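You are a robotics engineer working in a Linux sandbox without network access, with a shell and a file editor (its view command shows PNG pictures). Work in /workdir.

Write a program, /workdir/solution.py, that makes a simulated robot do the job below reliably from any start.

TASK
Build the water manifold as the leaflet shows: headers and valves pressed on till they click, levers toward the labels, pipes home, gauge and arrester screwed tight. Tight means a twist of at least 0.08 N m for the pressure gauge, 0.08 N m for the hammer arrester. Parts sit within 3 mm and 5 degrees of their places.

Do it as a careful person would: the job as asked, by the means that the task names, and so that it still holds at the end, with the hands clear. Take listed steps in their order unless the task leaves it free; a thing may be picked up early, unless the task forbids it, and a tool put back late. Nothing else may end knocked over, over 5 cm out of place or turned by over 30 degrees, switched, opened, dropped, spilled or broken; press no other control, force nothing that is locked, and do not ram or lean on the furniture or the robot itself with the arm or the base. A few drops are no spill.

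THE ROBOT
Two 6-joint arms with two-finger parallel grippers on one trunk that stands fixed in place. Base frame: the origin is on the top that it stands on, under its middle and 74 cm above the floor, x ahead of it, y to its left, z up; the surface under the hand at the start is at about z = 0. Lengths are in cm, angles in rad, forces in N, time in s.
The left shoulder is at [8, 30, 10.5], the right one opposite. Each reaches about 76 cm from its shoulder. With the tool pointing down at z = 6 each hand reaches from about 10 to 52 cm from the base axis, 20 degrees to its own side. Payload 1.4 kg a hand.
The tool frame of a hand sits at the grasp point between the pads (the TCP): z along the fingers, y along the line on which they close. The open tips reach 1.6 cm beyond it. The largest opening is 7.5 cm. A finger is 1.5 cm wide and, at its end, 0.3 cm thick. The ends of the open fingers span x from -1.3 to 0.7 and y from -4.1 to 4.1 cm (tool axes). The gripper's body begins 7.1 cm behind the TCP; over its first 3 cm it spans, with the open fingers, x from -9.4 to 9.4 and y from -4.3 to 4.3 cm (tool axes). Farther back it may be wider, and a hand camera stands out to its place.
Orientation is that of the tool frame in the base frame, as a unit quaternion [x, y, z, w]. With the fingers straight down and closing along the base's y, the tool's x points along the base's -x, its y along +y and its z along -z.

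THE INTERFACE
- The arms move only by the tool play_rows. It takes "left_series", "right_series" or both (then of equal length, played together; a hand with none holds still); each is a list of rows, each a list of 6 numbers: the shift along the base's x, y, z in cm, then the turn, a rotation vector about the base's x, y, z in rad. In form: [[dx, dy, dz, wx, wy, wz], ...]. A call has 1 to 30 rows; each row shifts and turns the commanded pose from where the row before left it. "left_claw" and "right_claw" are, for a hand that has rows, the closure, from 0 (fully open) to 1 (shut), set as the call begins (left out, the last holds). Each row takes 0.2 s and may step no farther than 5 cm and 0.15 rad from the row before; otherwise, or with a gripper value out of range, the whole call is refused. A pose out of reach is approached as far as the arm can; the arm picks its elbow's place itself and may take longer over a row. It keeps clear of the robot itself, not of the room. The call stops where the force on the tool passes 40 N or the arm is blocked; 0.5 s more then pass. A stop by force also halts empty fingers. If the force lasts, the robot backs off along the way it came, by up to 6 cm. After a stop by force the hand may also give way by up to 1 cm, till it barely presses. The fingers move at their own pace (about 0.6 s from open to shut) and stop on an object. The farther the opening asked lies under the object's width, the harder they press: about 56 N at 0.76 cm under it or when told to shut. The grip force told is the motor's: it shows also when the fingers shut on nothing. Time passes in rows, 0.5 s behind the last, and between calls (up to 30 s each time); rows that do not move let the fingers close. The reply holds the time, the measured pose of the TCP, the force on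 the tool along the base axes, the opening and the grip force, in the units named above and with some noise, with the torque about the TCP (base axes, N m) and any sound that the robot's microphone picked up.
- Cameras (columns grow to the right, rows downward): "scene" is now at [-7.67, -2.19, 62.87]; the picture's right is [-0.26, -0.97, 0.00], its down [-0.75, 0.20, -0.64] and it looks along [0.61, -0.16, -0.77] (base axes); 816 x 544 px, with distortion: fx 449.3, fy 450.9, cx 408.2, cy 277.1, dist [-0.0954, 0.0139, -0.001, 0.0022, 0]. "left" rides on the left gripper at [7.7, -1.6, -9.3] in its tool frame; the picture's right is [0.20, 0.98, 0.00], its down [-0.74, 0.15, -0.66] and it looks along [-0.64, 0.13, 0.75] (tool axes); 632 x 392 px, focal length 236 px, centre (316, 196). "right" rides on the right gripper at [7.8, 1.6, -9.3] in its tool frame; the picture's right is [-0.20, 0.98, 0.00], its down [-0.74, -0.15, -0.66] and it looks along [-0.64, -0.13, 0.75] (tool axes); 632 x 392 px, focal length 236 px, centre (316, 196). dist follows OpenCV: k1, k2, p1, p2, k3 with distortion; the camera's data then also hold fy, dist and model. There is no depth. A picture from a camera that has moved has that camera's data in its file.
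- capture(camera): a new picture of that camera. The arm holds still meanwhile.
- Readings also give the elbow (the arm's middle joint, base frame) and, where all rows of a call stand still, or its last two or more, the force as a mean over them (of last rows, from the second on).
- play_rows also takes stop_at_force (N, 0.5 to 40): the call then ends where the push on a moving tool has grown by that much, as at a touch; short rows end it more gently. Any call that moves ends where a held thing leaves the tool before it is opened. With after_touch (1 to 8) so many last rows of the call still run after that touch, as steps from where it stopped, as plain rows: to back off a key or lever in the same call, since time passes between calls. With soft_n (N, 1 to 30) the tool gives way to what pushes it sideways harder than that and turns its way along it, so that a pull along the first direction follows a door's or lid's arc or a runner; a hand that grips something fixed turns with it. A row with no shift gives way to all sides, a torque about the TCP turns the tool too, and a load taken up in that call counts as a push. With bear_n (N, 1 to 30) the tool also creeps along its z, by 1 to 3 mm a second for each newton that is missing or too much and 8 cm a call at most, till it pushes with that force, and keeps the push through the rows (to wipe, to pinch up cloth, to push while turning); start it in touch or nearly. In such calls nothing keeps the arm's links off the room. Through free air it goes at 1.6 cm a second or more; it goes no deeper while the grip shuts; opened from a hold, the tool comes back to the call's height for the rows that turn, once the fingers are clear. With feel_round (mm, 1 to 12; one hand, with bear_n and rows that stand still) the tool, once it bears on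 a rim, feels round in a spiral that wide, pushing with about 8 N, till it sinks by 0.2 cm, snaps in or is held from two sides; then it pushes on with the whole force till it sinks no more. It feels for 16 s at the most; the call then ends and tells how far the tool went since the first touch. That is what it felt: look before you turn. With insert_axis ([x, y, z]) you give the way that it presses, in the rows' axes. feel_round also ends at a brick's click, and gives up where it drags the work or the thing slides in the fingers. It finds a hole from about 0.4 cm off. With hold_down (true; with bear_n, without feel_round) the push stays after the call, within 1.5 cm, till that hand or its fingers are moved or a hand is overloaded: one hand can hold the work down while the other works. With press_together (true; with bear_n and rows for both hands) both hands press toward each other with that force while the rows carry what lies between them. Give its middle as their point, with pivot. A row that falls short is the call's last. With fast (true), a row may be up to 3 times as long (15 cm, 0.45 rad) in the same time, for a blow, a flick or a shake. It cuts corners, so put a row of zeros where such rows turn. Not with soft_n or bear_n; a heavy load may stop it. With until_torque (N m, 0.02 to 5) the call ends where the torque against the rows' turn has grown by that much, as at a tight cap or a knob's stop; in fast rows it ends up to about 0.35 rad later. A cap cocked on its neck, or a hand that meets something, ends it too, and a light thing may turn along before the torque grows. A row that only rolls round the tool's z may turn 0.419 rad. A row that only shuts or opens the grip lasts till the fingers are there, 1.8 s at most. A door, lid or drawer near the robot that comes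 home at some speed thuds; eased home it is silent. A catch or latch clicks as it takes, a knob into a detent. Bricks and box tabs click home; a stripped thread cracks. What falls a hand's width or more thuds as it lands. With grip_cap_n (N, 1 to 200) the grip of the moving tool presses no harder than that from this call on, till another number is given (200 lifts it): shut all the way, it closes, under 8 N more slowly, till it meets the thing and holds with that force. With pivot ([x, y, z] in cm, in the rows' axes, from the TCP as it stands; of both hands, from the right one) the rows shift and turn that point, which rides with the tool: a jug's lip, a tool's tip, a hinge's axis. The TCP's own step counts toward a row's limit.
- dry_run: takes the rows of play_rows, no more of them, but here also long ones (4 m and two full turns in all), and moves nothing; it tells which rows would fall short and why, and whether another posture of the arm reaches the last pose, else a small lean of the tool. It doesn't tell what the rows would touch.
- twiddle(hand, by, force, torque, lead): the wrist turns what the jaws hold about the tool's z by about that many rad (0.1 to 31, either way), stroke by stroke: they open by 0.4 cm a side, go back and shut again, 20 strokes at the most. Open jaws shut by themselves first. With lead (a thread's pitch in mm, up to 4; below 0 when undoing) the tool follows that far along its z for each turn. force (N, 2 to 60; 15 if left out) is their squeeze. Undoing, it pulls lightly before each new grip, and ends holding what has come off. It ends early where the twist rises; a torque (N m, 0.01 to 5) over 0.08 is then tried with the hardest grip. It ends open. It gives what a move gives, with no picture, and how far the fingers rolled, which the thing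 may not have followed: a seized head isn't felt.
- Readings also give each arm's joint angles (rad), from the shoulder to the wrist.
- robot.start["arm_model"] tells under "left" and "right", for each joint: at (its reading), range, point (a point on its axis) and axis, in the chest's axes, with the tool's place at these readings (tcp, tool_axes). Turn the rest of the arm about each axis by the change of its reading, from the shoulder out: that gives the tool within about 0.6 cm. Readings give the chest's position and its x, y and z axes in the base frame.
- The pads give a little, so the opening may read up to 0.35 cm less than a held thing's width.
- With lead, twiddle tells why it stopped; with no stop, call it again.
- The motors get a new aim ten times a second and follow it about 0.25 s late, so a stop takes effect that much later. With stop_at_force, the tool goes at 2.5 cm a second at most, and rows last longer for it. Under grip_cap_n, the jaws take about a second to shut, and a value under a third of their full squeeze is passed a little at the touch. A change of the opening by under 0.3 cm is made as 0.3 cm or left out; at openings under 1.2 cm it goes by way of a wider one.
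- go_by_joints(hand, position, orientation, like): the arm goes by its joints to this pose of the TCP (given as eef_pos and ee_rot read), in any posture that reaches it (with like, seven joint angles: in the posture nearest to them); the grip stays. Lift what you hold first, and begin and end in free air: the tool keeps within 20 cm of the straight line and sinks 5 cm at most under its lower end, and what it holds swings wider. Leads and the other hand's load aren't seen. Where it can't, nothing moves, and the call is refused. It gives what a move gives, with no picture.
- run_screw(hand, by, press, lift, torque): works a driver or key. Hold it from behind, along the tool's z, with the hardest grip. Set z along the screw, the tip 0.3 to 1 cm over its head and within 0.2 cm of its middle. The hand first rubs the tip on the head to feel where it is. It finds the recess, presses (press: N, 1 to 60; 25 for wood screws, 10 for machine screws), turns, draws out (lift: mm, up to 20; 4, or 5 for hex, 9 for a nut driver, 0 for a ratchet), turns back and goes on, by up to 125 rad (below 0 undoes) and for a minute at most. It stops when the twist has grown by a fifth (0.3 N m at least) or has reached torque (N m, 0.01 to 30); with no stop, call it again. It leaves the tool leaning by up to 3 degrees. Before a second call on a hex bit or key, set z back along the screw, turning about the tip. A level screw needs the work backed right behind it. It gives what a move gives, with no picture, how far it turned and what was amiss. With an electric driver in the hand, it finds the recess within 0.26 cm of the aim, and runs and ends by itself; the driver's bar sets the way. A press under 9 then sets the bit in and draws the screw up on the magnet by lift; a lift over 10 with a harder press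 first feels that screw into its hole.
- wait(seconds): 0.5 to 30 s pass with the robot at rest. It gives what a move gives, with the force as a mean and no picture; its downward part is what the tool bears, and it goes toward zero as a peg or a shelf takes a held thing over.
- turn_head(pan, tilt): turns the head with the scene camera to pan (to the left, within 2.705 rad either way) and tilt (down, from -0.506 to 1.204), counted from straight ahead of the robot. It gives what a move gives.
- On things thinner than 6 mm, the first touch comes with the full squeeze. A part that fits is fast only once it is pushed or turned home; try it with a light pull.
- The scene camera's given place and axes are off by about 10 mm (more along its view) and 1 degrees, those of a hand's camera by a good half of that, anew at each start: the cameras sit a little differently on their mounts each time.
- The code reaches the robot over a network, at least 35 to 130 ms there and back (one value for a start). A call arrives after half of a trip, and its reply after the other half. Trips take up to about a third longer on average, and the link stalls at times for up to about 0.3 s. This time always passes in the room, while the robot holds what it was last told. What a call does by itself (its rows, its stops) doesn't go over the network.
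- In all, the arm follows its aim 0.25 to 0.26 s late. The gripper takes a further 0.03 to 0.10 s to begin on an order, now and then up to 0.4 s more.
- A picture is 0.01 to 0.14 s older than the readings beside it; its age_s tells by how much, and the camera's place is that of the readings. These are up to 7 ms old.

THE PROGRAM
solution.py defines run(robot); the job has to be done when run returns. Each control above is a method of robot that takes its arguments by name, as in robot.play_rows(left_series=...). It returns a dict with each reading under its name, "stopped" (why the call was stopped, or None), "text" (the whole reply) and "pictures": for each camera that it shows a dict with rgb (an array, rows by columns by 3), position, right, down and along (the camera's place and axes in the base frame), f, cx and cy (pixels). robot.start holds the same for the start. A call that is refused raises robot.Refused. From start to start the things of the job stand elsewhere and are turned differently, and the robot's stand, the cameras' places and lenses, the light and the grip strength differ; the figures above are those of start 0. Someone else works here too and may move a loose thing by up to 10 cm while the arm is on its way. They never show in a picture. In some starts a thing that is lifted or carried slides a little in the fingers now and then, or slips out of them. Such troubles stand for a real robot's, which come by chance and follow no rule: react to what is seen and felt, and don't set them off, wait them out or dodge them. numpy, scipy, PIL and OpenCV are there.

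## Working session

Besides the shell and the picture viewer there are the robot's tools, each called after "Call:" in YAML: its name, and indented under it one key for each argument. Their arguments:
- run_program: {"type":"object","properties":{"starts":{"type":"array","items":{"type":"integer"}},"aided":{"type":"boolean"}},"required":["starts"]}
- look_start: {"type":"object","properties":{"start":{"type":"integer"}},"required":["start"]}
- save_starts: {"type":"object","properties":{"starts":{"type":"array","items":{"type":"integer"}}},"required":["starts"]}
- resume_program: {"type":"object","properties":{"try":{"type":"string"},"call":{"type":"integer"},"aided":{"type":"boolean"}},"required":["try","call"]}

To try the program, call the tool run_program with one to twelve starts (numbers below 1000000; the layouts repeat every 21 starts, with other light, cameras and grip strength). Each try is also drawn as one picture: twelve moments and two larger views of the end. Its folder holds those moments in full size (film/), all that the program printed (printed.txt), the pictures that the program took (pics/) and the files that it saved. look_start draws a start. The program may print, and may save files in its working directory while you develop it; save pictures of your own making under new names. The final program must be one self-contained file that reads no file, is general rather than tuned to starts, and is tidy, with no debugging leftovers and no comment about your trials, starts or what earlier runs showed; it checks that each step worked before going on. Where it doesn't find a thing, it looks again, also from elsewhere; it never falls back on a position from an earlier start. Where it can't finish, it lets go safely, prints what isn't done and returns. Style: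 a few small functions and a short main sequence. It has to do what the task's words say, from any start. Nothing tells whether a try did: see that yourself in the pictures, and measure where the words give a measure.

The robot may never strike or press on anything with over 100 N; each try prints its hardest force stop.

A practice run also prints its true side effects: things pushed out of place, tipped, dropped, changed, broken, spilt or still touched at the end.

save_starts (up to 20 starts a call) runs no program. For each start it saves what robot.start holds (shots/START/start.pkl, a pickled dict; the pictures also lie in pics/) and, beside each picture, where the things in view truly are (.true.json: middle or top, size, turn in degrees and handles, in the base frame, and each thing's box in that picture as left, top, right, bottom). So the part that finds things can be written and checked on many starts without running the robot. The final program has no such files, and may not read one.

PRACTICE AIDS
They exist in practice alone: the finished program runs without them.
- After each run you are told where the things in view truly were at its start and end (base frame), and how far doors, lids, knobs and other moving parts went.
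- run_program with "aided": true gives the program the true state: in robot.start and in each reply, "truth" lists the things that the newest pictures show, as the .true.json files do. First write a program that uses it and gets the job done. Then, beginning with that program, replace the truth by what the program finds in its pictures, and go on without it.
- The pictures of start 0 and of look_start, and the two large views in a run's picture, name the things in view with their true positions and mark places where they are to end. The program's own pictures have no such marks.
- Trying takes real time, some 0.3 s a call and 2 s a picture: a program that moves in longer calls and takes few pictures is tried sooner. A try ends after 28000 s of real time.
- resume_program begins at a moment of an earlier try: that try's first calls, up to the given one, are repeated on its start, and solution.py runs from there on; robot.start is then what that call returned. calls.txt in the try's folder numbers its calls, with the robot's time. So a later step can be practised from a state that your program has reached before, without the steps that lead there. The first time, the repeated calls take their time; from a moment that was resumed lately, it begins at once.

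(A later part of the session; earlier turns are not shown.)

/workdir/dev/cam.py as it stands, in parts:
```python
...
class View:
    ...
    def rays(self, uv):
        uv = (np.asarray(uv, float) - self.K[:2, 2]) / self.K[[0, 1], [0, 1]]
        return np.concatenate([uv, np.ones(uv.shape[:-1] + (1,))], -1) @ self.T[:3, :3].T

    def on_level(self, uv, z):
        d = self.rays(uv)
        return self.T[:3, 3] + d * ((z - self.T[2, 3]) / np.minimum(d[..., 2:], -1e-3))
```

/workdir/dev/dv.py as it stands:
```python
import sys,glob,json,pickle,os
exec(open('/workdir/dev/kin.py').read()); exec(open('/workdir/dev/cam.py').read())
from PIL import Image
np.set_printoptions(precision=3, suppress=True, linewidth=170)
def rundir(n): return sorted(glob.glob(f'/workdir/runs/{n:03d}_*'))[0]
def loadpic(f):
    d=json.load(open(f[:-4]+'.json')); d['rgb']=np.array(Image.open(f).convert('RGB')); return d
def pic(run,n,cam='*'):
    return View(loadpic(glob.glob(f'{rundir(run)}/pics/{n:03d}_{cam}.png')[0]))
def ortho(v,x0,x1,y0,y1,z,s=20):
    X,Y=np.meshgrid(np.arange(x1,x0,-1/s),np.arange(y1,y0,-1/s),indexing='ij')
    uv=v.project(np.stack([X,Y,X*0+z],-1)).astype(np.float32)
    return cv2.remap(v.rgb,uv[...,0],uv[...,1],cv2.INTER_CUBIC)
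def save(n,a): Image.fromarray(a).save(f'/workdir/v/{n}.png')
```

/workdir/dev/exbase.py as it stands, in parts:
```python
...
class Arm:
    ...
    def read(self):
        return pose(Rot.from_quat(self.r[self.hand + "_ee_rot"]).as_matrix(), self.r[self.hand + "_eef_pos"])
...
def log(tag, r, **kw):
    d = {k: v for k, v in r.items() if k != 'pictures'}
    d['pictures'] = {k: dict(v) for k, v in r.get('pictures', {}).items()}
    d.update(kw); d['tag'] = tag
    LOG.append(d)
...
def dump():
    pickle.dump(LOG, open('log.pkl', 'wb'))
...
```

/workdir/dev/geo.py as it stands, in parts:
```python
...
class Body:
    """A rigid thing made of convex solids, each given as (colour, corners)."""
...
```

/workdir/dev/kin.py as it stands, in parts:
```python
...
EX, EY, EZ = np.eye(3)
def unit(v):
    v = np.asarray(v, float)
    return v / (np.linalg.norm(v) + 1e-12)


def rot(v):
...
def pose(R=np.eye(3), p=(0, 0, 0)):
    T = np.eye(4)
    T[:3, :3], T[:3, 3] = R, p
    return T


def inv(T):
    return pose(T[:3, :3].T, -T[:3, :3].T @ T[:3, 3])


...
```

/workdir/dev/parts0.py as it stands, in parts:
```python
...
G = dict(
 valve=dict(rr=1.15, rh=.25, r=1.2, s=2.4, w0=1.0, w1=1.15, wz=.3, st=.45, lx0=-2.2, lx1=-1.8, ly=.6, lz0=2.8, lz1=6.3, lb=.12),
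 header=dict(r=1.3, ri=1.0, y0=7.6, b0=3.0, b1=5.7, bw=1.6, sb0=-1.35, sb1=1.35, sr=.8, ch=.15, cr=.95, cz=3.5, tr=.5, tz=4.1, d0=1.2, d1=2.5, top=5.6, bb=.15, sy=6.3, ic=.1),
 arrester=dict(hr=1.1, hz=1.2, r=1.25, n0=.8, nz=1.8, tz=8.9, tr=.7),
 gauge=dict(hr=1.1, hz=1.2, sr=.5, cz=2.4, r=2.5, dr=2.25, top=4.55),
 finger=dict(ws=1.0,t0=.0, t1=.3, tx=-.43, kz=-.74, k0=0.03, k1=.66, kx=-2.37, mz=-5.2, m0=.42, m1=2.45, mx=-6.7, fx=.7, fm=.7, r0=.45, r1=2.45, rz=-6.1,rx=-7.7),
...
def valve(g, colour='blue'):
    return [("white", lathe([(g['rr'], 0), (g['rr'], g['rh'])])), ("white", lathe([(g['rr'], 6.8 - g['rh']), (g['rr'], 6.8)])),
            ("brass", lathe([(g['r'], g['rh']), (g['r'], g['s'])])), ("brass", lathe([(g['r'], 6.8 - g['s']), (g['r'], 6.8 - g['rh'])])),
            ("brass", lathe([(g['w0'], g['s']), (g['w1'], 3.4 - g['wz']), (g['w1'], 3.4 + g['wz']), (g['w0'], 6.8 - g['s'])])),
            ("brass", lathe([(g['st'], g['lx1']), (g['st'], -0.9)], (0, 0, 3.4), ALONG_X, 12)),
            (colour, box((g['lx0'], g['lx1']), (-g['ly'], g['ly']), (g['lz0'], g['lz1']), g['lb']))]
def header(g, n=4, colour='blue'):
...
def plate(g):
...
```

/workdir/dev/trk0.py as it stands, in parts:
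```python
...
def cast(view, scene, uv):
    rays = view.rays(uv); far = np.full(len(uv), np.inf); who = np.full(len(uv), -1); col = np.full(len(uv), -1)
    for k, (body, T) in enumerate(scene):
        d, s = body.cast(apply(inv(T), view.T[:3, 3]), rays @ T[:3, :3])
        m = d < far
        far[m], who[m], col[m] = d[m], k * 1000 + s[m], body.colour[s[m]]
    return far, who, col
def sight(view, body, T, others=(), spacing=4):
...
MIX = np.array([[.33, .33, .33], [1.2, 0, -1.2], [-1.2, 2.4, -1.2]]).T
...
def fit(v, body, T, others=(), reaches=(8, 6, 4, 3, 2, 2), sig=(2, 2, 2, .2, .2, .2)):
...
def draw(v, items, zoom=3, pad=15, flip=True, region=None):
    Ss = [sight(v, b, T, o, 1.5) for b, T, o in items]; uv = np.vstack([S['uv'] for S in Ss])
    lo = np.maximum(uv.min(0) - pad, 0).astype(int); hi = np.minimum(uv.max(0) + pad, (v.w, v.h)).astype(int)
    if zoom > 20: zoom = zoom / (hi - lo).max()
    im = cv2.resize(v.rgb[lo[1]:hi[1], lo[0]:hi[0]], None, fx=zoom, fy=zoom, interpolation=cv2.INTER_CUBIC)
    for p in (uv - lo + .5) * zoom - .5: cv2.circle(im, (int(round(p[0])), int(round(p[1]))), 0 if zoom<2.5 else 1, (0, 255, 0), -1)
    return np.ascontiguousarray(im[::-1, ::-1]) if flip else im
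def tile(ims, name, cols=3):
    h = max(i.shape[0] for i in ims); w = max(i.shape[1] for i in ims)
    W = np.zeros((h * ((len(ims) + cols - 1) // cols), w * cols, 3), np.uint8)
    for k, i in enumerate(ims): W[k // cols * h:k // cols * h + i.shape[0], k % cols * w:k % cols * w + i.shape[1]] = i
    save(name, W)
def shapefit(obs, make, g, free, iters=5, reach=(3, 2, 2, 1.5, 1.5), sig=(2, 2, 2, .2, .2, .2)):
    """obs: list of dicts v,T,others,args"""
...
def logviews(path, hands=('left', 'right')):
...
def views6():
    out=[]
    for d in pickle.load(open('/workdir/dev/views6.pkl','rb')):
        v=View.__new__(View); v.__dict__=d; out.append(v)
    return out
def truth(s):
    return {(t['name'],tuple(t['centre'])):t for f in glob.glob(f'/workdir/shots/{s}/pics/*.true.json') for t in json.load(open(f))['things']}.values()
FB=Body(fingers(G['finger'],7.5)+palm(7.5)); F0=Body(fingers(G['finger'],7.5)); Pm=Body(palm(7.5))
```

View /workdir/v/a.png

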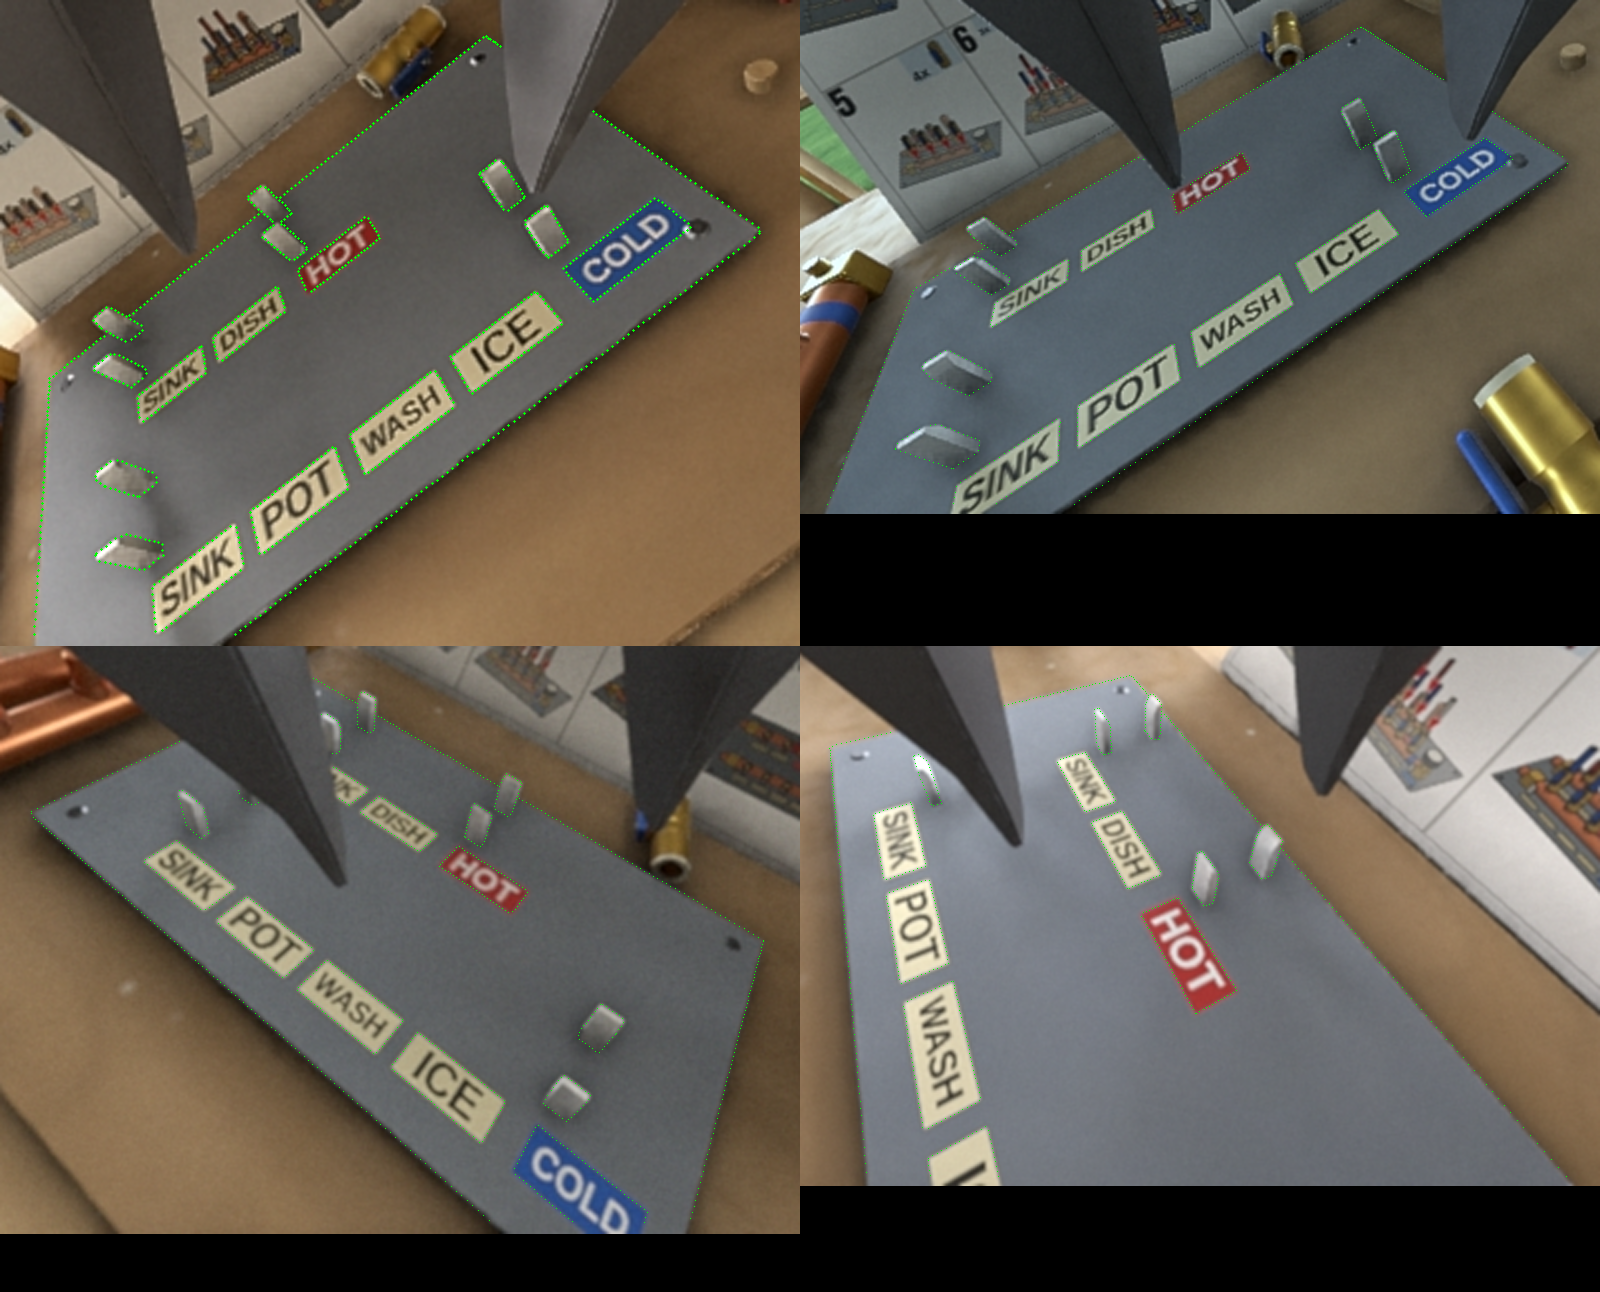

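```bash
cd /workdir; cat >> dev/trk0.py <<'E'
def coarse(v, B, T, others=(), R=36):
    S = sight(v, B, T, others, 5); l = cv2.GaussianBlur(np.log(v.rgb.astype(np.float32) + 10) @ MIX.astype(np.float32), (0, 0), 1.3)
    gx, gy = cv2.Sobel(l, -1, 1, 0) / 8, cv2.Sobel(l, -1, 0, 1) / 8; sh = np.mgrid[-R:R + 1:2, -R:R + 1:2].reshape(2, -1).T
    xy = np.clip(S['uv'][None] + sh[:, None], 0, (v.w - 1, v.h - 1)).round().astype(int)
    g = np.linalg.norm(gx[xy[..., 1], xy[..., 0]] * S['n'][:, :1] + gy[xy[..., 1], xy[..., 0]] * S['n'][:, 1:], axis=2)
    sc = np.minimum(g, .08).mean(1); out = []
    for _ in range(6):
        k = sc.argmax(); c = S['uv'].mean(0); a, b = unit(v.rays(c)), unit(v.rays(c + sh[k])); sc[np.abs(sh - sh[k]).max(1) < 7] = 0
        D = pose(p=v.T[:3, 3]) @ pose(rot(np.cross(a, b))) @ pose(p=-v.T[:3, 3]); out.append(fit(v, B, D @ T, others, (8, 6, 4, 3, 2, 2), sig=(1, 1, 1, .06, .06, .06)))
    return max(out, key=lambda x: x[1])
def grip_of(v):
    Tt = v.tool
    best = max((fit(v, F0, Tt @ pose(p=p), [(Pm, Tt @ pose(p=p))], reaches=(16, 12, 8, 6, 4, 3, 2, 2), sig=(1, 1, 1, .005, .005, .005)) for p in [(0, 0, 0), (.6, 0, -.6), (-.6, 0, .6), (0, 0, -1)]), key=lambda x: x[1])
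    return best[0]
E
cat > dev/g2.py <<'E'
exec(open('/workdir/dev/trk0.py').read())
V=logviews(rundir(4)+'/log.pkl',('left',)); g=dict(G['header']); g.update(r=1.4,ri=1.1,b0=2.9,b1=5.6); obs=[]
for v in V:
    o=[(FB,grip_of(v))]
    for n,name in ((4,'cold'),(2,'hot')):
        B=Body(header(g,n)); t=[t for t in truth(0) if t['name']==name+' water header'][0]
        T=pose(rot(EZ*np.radians(t['yaw']+90)),np.array(t['centre']))@pose(p=-B.mid)
        T,s=coarse(v,B,T,o); print(n,s); obs.append(dict(v=v,T=T,others=o,args=(n,)))
pickle.dump([(o['T'],o['others'][0][1]) for o in obs],open('dev/h4.pkl','wb'))
tile([draw(o['v'],[(Body(header(g,*o['args'])),o['T'],o['others'])],450) for o in obs],'a',5)
E
time python3 dev/g2.py
```

```text
4 0.6692307692307692
2 0.7575757575757576
4 0.6517857142857143
2 0.3592233009708738
4 0.6866666666666666
2 0.7291666666666666
4 0.6375838926174496
2 0.6293103448275862
4 0.7272727272727273
2 0.847457627118644
real	0m3.645s
user	0m5.669s
sys	0m0.127s
```

View /workdir/v/a.png

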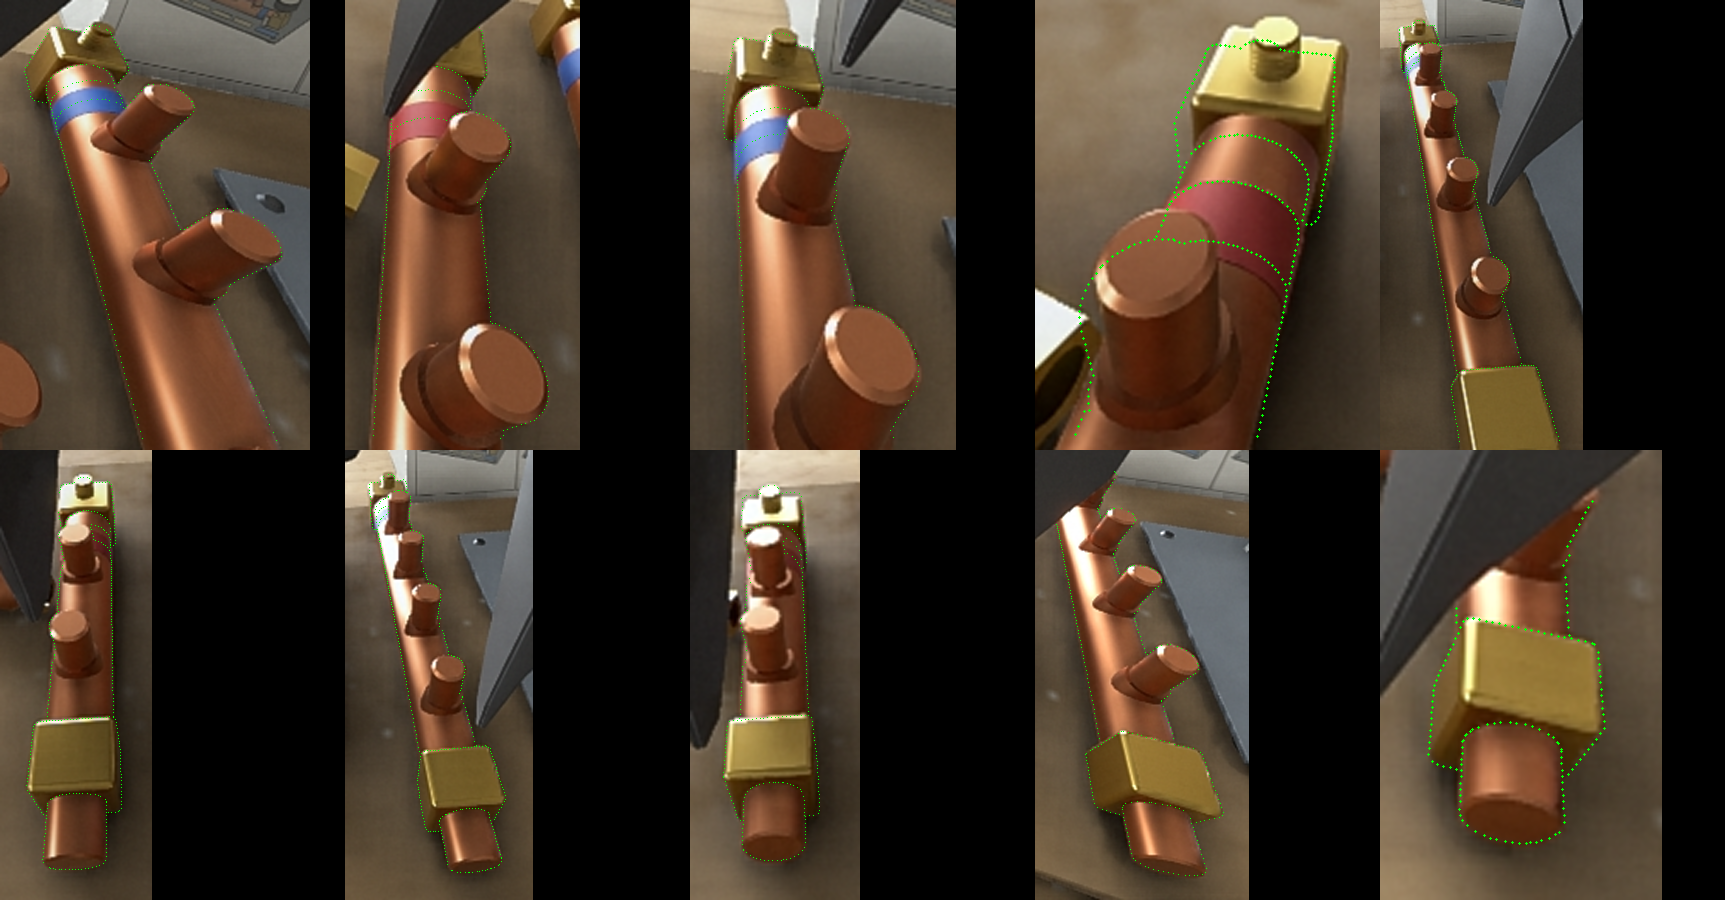

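```bash
cd /workdir; cat >> dev/g2.py <<'E'
g.update(d0=1.95,d1=3.2)
obs[3]['T']=obs[2]['T']@inv(inv(obs[1]['T'])@obs[0]['T'])
for o in obs: o['T'],s=coarse(o['v'],Body(header(g,*o['args'])),o['T'],o['others'],8)
g=shapefit(obs,header,g,[k for k in g if k not in('top','bw')],iters=10,reach=(4,3,3,3,2,2,2,1.5))
print([round(o['score'],2) for o in obs])
tile([draw(o['v'],[(Body(header(g,*o['args'])),o['T'],o['others'])],450) for o in obs[:5]],'b',5)
# valves
V=logviews(rundir(4)+'/log.pkl',('right',)); print(len(V))
def vpose(c,bottom_to_top,lever):
    z=unit(bottom_to_top); x=-unit(np.array(lever)-z*np.dot(lever,z)); R=np.column_stack([x,np.cross(z,x),z]); return pose(R,np.array(c)-R@(-.5,0,3.4))
g=dict(G['valve']); B=Body(valve(g)); obs=[]
for k,T in [(8,vpose((31.3,-34,4.3),EZ,-EX)),(10,vpose((31.3,-34,4.3),EZ,-EX)),(11,vpose((31.3,-34,4.3),EZ,-EX)),(7,vpose((31.3,-34,4.3),EZ,-EX)),(12,vpose((16.9,-18.8,1.6),(-.987,-.156,-.15),(.156,-.987,0))),(12,vpose((16.9,-18.8,1.6),(-.7,-.7,-.15),(.7,-.7,0)))]:
    v=V[k]; o=[(FB,grip_of(v))]; T,s=coarse(v,B,T,o,50); print(k,s); obs.append(dict(v=v,T=T,others=o))
tile([draw(o['v'],[(B,o['T'],o['others'])],400) for o in obs],'a',3)
E
time python3 dev/g2.py | tail -9
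```

```text
2 0.6293103448275862
4 0.7272727272727273
2 0.847457627118644
res 0.297 {'r': 1.392, 'ri': 1.107, 'y0': 7.655, 'b0': 2.79, 'b1': 5.608, 'bw': 1.6, 'sb0': -1.461, 'sb1': 1.241, 'sr': 0.77, 'ch': 0.07, 'cr': 0.991, 'cz': 3.324, 'tr': 0.457, 'tz': 4.354, 'd0': 1.727, 'd1': 3.308, 'top': 5.6, 'bb': 0.234, 'sy': 6.235, 'ic': 0.166}
[np.float64(0.85), np.float64(0.87), np.float64(0.8), np.float64(0.72), np.float64(0.79), np.float64(0.78), np.float64(0.73), np.float64(0.75), np.float64(0.89), np.float64(0.86)]
17
8 0.5526315789473685
10 0.5660377358490566
11 0.5517241379310345<string>:109: RuntimeWarning: Mean of empty slice.
numpy/_core/_methods.py:136: RuntimeWarning: invalid value encountered in divide
  ret = um.true_divide(
<string>:111: RuntimeWarning: Mean of empty slice.
Traceback (most recent call last):
  File "/workdir/dev/g2.py", line 23, in <module>
    v=V[k]; o=[(FB,grip_of(v))]; T,s=coarse(v,B,T,o,50); print(k,s); obs.append(dict(v=v,T=T,others=o))
                                     ~~~~~~^^^^^^^^^^^^
  File "<string>", line 112, in coarse
  File "<string>", line 46, in fit
  File "<string>", line 11, in sight
  File "<string>", line 67, in outline
IndexError: index -1 is out of bounds for axis 0 with size 0

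real	0m8.363s
user	0m13.454s
sys	0m0.268s
```

View /workdir/v/a.png

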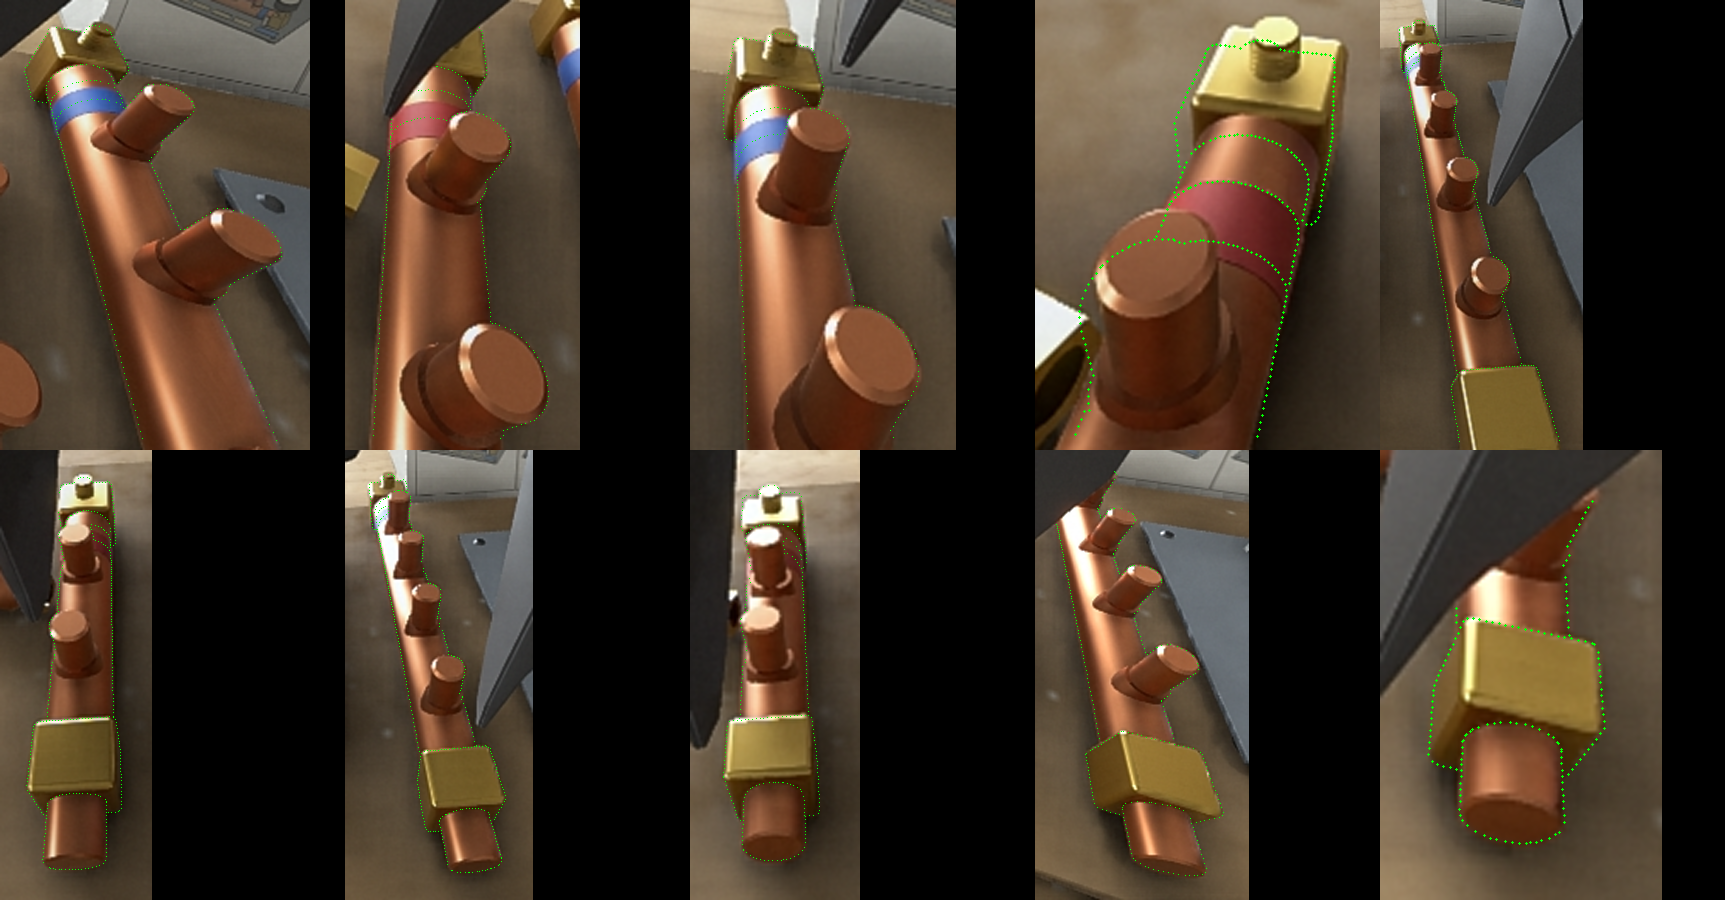

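```bash
cd /workdir; sed -i "s/ header=dict(.*/ header=dict(r=1.4, ri=1.1, y0=7.6, b0=2.8, b1=5.6, bw=1.6, sb0=-1.4, sb1=1.4, sr=.78, ch=.1, cr=1.0, cz=3.35, tr=.47, tz=4.35, d0=1.6, d1=3.2, top=5.6, bb=.2, sy=6.3, ic=.12),/" dev/parts0.py
cat >> dev/trk0.py <<'E'
def vpose(c,bottom_to_top,lever,mid=(-.5,0,3.4)):
    z=unit(bottom_to_top); x=-unit(np.array(lever)-z*np.dot(lever,z)); R=np.column_stack([x,np.cross(z,x),z]); return pose(R,np.array(c)-R@mid)
def hand_pose(v,B,a,b,length,lever,z):
    """axis ends clicked in the 180-degree turned picture, at height z"""
    A,Bp=(v.on_level(np.array([631-p[0],391-p[1]],float),z) for p in (a,b)); ax=unit(Bp-A)
    return vpose((A+Bp)/2,ax,np.cross(EZ,ax)*lever,(0,0,length/2))
E
cat > dev/g3.py <<'E'
exec(open('/workdir/dev/trk0.py').read())
V=logviews(rundir(4)+'/log.pkl',('right',)); names=[5,8,10,12,14,17,19,21,23,26,28,30,34,37,40,42,44]; V=dict(zip(names,V))
W=logviews(rundir(7)+'/log.pkl')[-10:]
g=dict(G['valve']); B=Body(valve(g)); obs=[]
up=vpose((31.3,-34,4.3),EZ,-EX)
for v,T in [(V[23],up),(V[28],up),(V[30],up),(V[34],hand_pose(V[34],B,(295,217),(268,329),6.8,1,1.6)),(V[30],hand_pose(V[30],B,(343,220),(415,220),6.8,1,2.1)),
   (W[4],hand_pose(W[4],B,(301,268),(226,268),6.8,1,2.1)),(W[4],hand_pose(W[4],B,(135,251),(198,213),6.8,-1,2.1)),(W[4],hand_pose(W[4],B,(232,245),(275,203),6.8,1,2.1))]:
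    o=[(FB,grip_of(v) if v.width>7 else v.tool)] if v.width>7 else []; T,s=coarse(v,B,T,o,40); print(s); obs.append(dict(v=v,T=T,others=o))
g=shapefit([o for k,o in enumerate(obs) if k not in (4,6)],valve,g,[k for k in g],iters=10,reach=(3,3,3,2,2,2,1.5)); B=Body(valve(g))
tile([draw(o['v'],[(B,o['T'],o['others'])],400) for o in obs],'a',4)
E
python3 dev/g3.py
```

```text
0.5526315789473685
0.5660377358490566
0.5517241379310345
0.504424778761062
0.660377358490566
0.7236842105263158
0.5636363636363636
0.5849056603773585
res 0.293 {'rr': 1.175, 'rh': 0.129, 'r': 1.146, 's': 2.245, 'w0': 1.009, 'w1': 1.087, 'wz': 0.32, 'st': 0.534, 'lx0': -2.268, 'lx1': -1.772, 'ly': 0.763, 'lz0': 2.448, 'lz1': 6.752, 'lb': 0.28}
```

View /workdir/v/a.png

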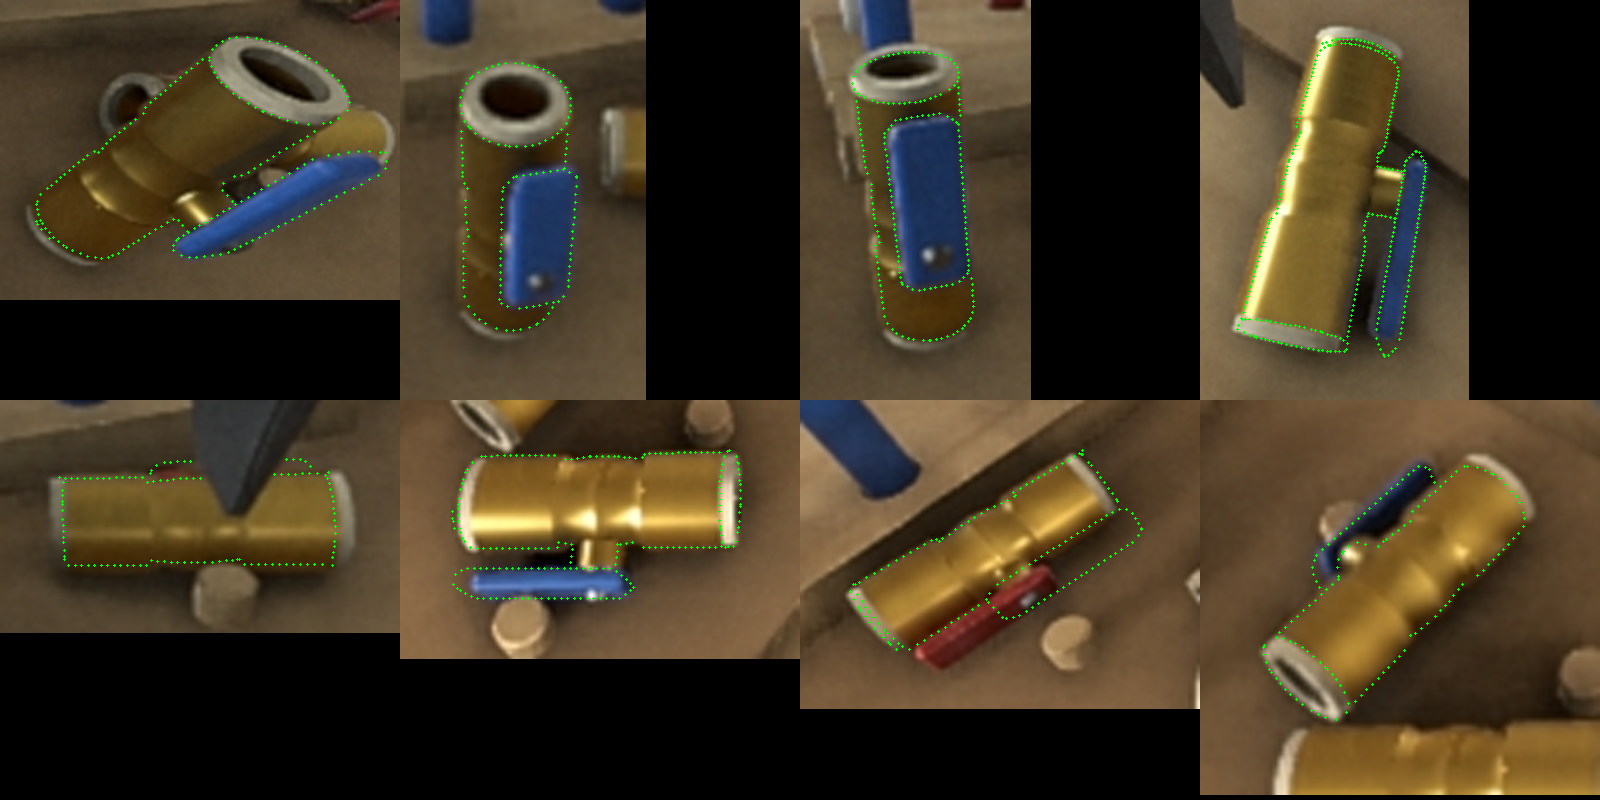

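```bash
cd /workdir; cat > dev/c1.py <<'E'
exec(open('/workdir/dev/trk0.py').read())
rows=[]
import random
for s in [2,4,5,8,10,12,14,16,17,19,24,33]:
    r=pickle.load(open(f'shots/{s}/start.pkl','rb')); rows.append([])
    for h in ('left','right'):
        rgb=r['pictures'][h]['rgb'][::-1,::-1][130:,100:530]; rows[-1].append(rgb)
ims=[np.hstack(r) for r in rows]; tile(ims,'a',2)
E
python3 dev/c1.py
```

```text
(no output)
```

View /workdir/v/a.png

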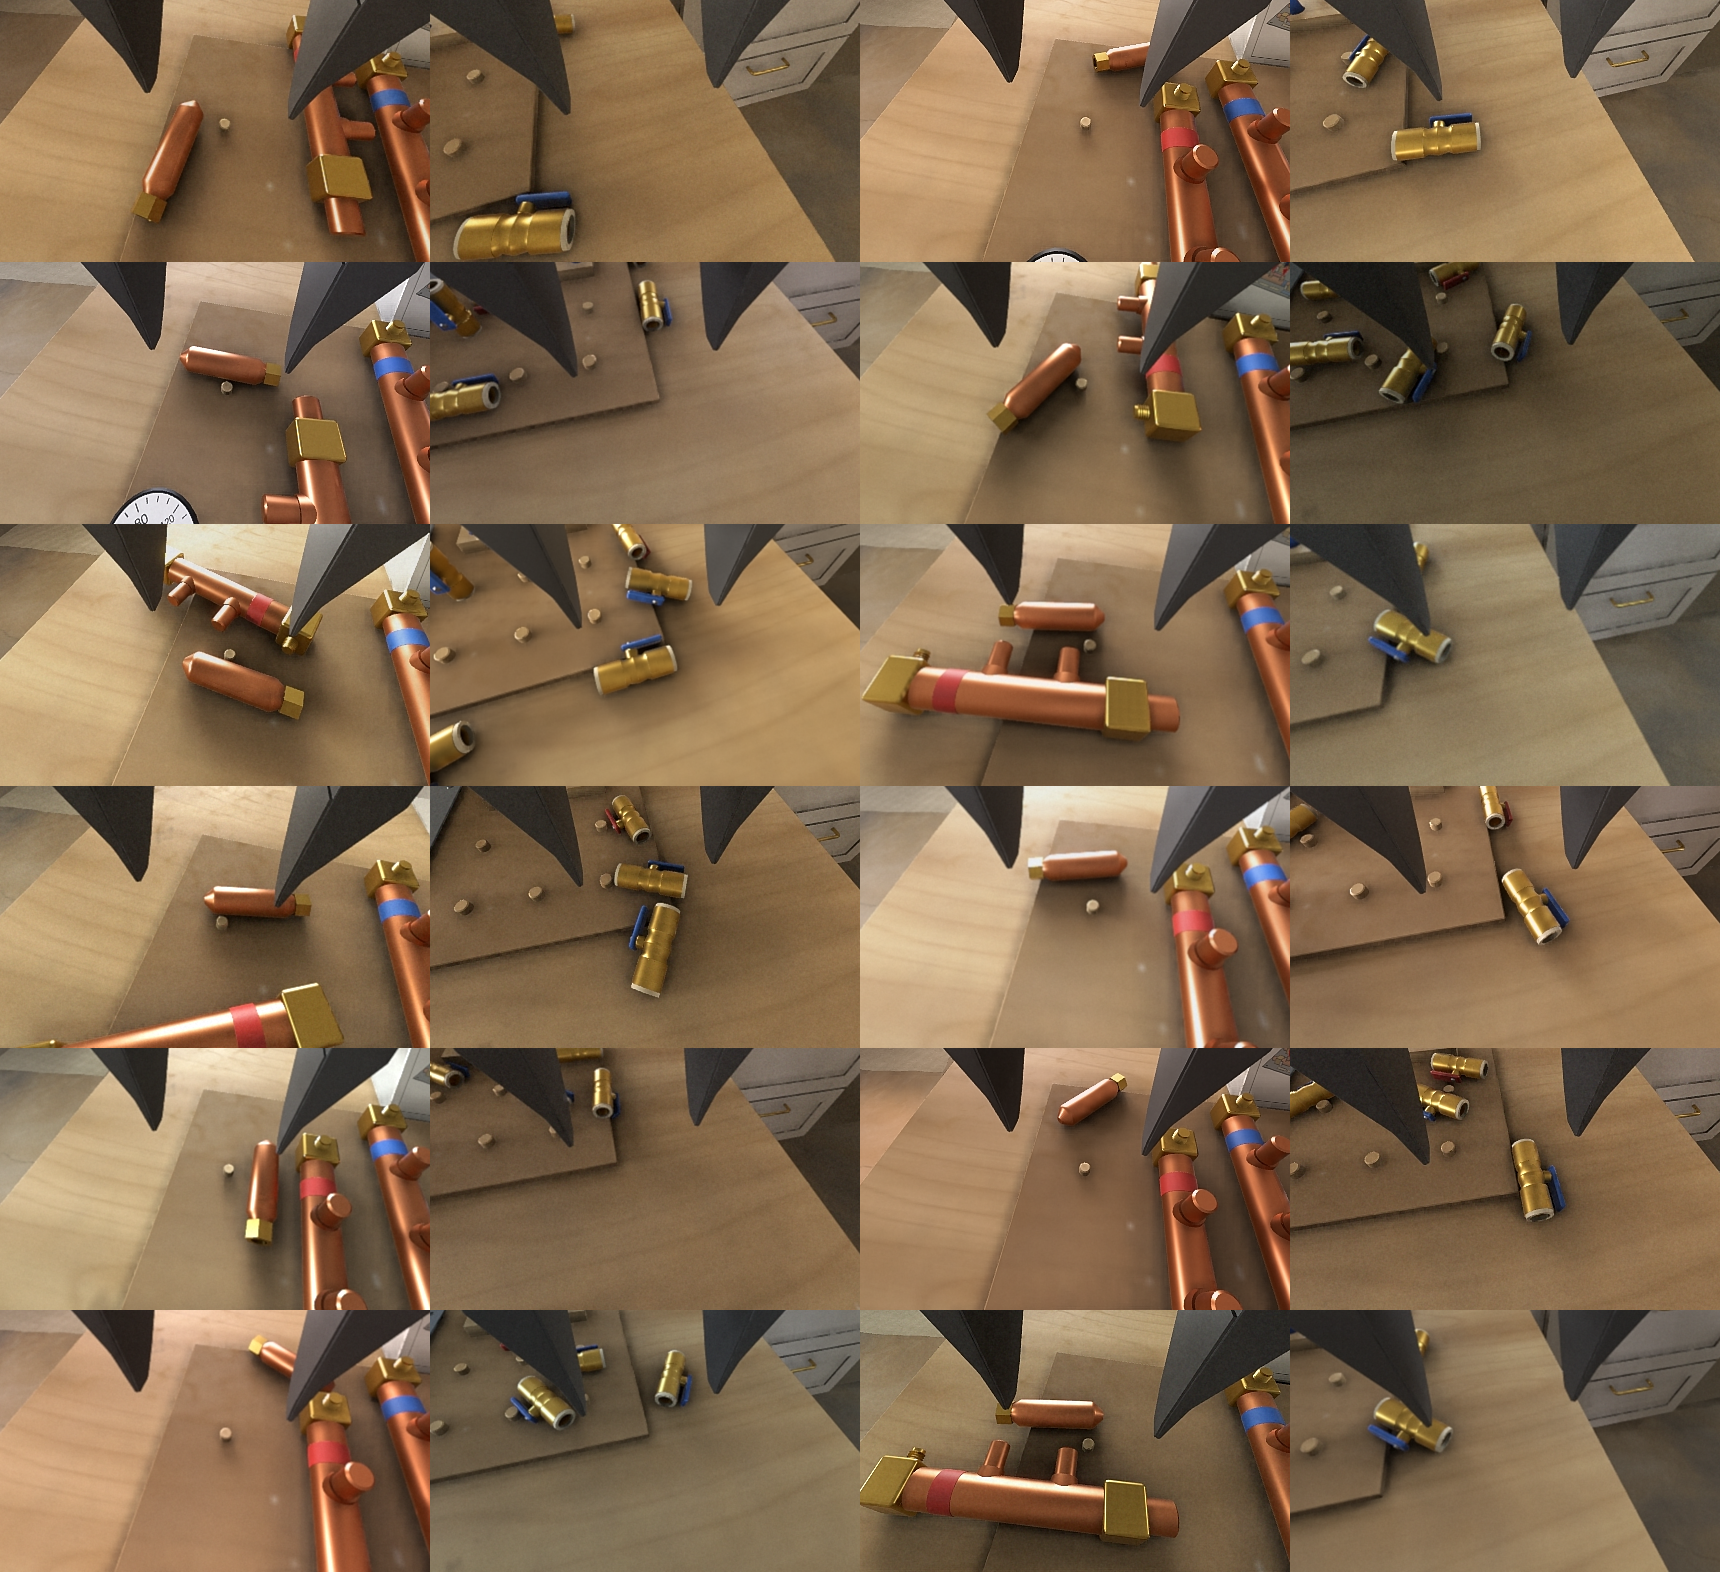

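```bash
cd /workdir; cat > dev/c2.py <<'E'
exec(open('/workdir/dev/trk0.py').read())
V=views6(); PB=Body(plate(G['plate'])); HB=Body(header(G['header']))
M3=np.array([[1/3,1/3,1/3],[1,0,-1],[-.5,1,-.5]]).T
rng=np.random.default_rng(0); st={}
for v in V[::2]:
    l=np.log(cv2.GaussianBlur(v.rgb.astype(np.float32),(0,0),.7)+10)@M3
    uv=rng.uniform((0,0),(v.w-1,v.h-1),(5000,2)); f=l[uv[:,1].round().astype(int),uv[:,0].round().astype(int)]
    sc=[(PB,np.eye(4)),(FB,v.T@v.grip),(Body([('wood',box((-17,16),(-44,44),(-1,-.4)))]),np.eye(4))]
    t=[t for t in truth(v.start) if t['name']=='cold water header'][0]
    sc.append((HB,pose(rot(EZ*np.radians(t['yaw']+90)),np.array(t['centre'])-(36.3,-10,1.3))@pose(p=-HB.mid)))
    far,who,col=cast(v,sc,uv); ref=np.median(f[col==7],0)
    for c in range(9):
        if (col==c).sum()>8: st.setdefault(c,[]).append((v.start,v.hand=='left',*np.median(f[col==c],0)-ref,*(np.percentile(f[col==c],84,axis=0)-np.percentile(f[col==c],16,axis=0))/2,*ref))
for c in sorted(st):
    a=np.array(st[c]); print(COLOURS[c],len(a),'mean',a[:,2:5].mean(0),'between',a[:,2:5].std(0),'within',np.median(a[:,5:8],0))
a=np.array(st[7])
for s in (3,11,7,13,9,20):
    for h in (0,1): b=a[(a[:,0]==s)&(a[:,1]==h)]; w=np.array(st[8]); w=w[(w[:,0]==s)&(w[:,1]==h)]; print(s,h,b[:,8:].mean(0),b[:,8:].std(0),'wood-plate',w[:,2:5].mean(0))
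E
python3 dev/c2.py
```

```text
brass 89 mean [0.103 0.744 0.149] between [0.346 0.338 0.081] within [0.554 0.454 0.105]
copper 96 mean [-0.3    0.959 -0.037] between [0.128 0.115 0.007] within [0.418 0.295 0.029]
red 54 mean [-0.068  0.564 -0.218] between [0.18  0.155 0.076] within [0.282 0.22  0.104]
blue 80 mean [-0.098 -0.503 -0.053] between [0.133 0.189 0.012] within [0.289 0.334 0.018]
white 141 mean [0.162 0.09  0.007] between [0.122 0.009 0.003] within [0.22  0.023 0.005]
dark 141 mean [-0.503  0.099 -0.002] between [0.217 0.029 0.003] within [0.391 0.061 0.01 ]
cream 141 mean [0.367 0.274 0.06 ] between [0.077 0.017 0.004] within [0.22  0.038 0.012]
plate 141 mean [0. 0. 0.] between [0. 0. 0.] within [0.112 0.017 0.005]
wood 141 mean [-0.109  0.539  0.046] between [0.08  0.019 0.004] within [0.25  0.058 0.014]
3 0 [4.653 0.047 0.003] [0.048 0.008 0.001] wood-plate [-0.022  0.548  0.051]
3 1 [4.757 0.042 0.001] [0.092 0.008 0.001] wood-plate [-0.047  0.543  0.051]
11 0 [ 4.602 -0.203  0.022] [0.054 0.002 0.   ] wood-plate [-0.073  0.535  0.044]
11 1 [ 4.709 -0.085  0.013] [0.051 0.004 0.   ] wood-plate [-0.127  0.525  0.041]
7 0 [ 4.65  -0.046  0.004] [0.06  0.004 0.   ] wood-plate [-0.095  0.527  0.042]
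7 1 [ 4.672 -0.037  0.   ] [0.032 0.003 0.   ] wood-plate [-0.13   0.536  0.043]
13 0 [ 4.916 -0.093 -0.012] [0.039 0.003 0.   ] wood-plate [-0.122  0.543  0.047]
13 1 [ 4.886 -0.112  0.001] [0.073 0.004 0.   ] wood-plate [-0.114  0.529  0.045]
9 0 [ 4.714  0.076 -0.001] [0.032 0.004 0.   ] wood-plate [-0.152  0.545  0.049]
9 1 [ 4.659 -0.028  0.014] [0.047 0.004 0.   ] wood-plate [-0.18   0.553  0.047]
20 0 [ 4.791 -0.118 -0.005] [0.046 0.004 0.   ] wood-plate [-0.119  0.538  0.048]
20 1 [ 4.767 -0.123 -0.006] [0.042 0.003 0.   ] wood-plate [-0.14   0.547  0.048]
```

```bash
cd /workdir; cat > dev/c3.py <<'E'
exec(open('/workdir/dev/trk0.py').read())
M3=np.array([[1/3,1/3,1/3],[1,0,-1],[-.5,1,-.5]],np.float32).T
ims=[]; H=np.zeros((300,500))
for s,h,x,y in [(10,'right',110,130),(8,'right',100,130),(14,'right',200,130),(4,'right',130,130),(16,'left',230,130),(10,'left',200,130)]:
    r=pickle.load(open(f'shots/{s}/start.pkl','rb')); rgb=r['pictures'][h]['rgb'][::-1,::-1]
    l=np.log(cv2.GaussianBlur(rgb.astype(np.float32),(0,0),.7)+10)@M3
    l-=np.median(l[250:,100:500].reshape(-1,3),0)-(0,.57,.055)
    c=l[y:y+220,x:x+270]; 
    m=np.stack([np.clip(c[...,0]/3+.5,0,1),np.clip(c[...,1]/2+.2,0,1),np.clip((c[...,2]-.085*c[...,1])*3+.5,0,1)],-1)
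    ims.append(np.vstack([rgb[y:y+220,x:x+270]]+[np.repeat((m[...,k:k+1]*255).astype(np.uint8),3,2) for k in (1,2)]))
    H+=np.histogram2d(c[...,2].ravel(),c[...,1].ravel(),(300,500),[(-.6,.6),(-1.5,2.5)])[0]
Hi=cv2.cvtColor((np.clip(np.log1p(H[::-1])/4,0,1)*255).astype(np.uint8),cv2.COLOR_GRAY2RGB); Hi=cv2.resize(Hi,(1620,600))
for a in np.arange(-1.5,2.5,.5): cv2.line(Hi,(int((a+1.5)*405),0),(int((a+1.5)*405),600),(255,0,0) if a else (0,255,0))
for b in np.arange(-6,6)/10: cv2.line(Hi,(0,int((.6-b)*500)),(1620,int((.6-b)*500)),(255,0,0) if b else (0,255,0))
save('a',np.vstack([np.hstack(ims),Hi]))
E
python3 dev/c3.py
```

```text
(no output)
```

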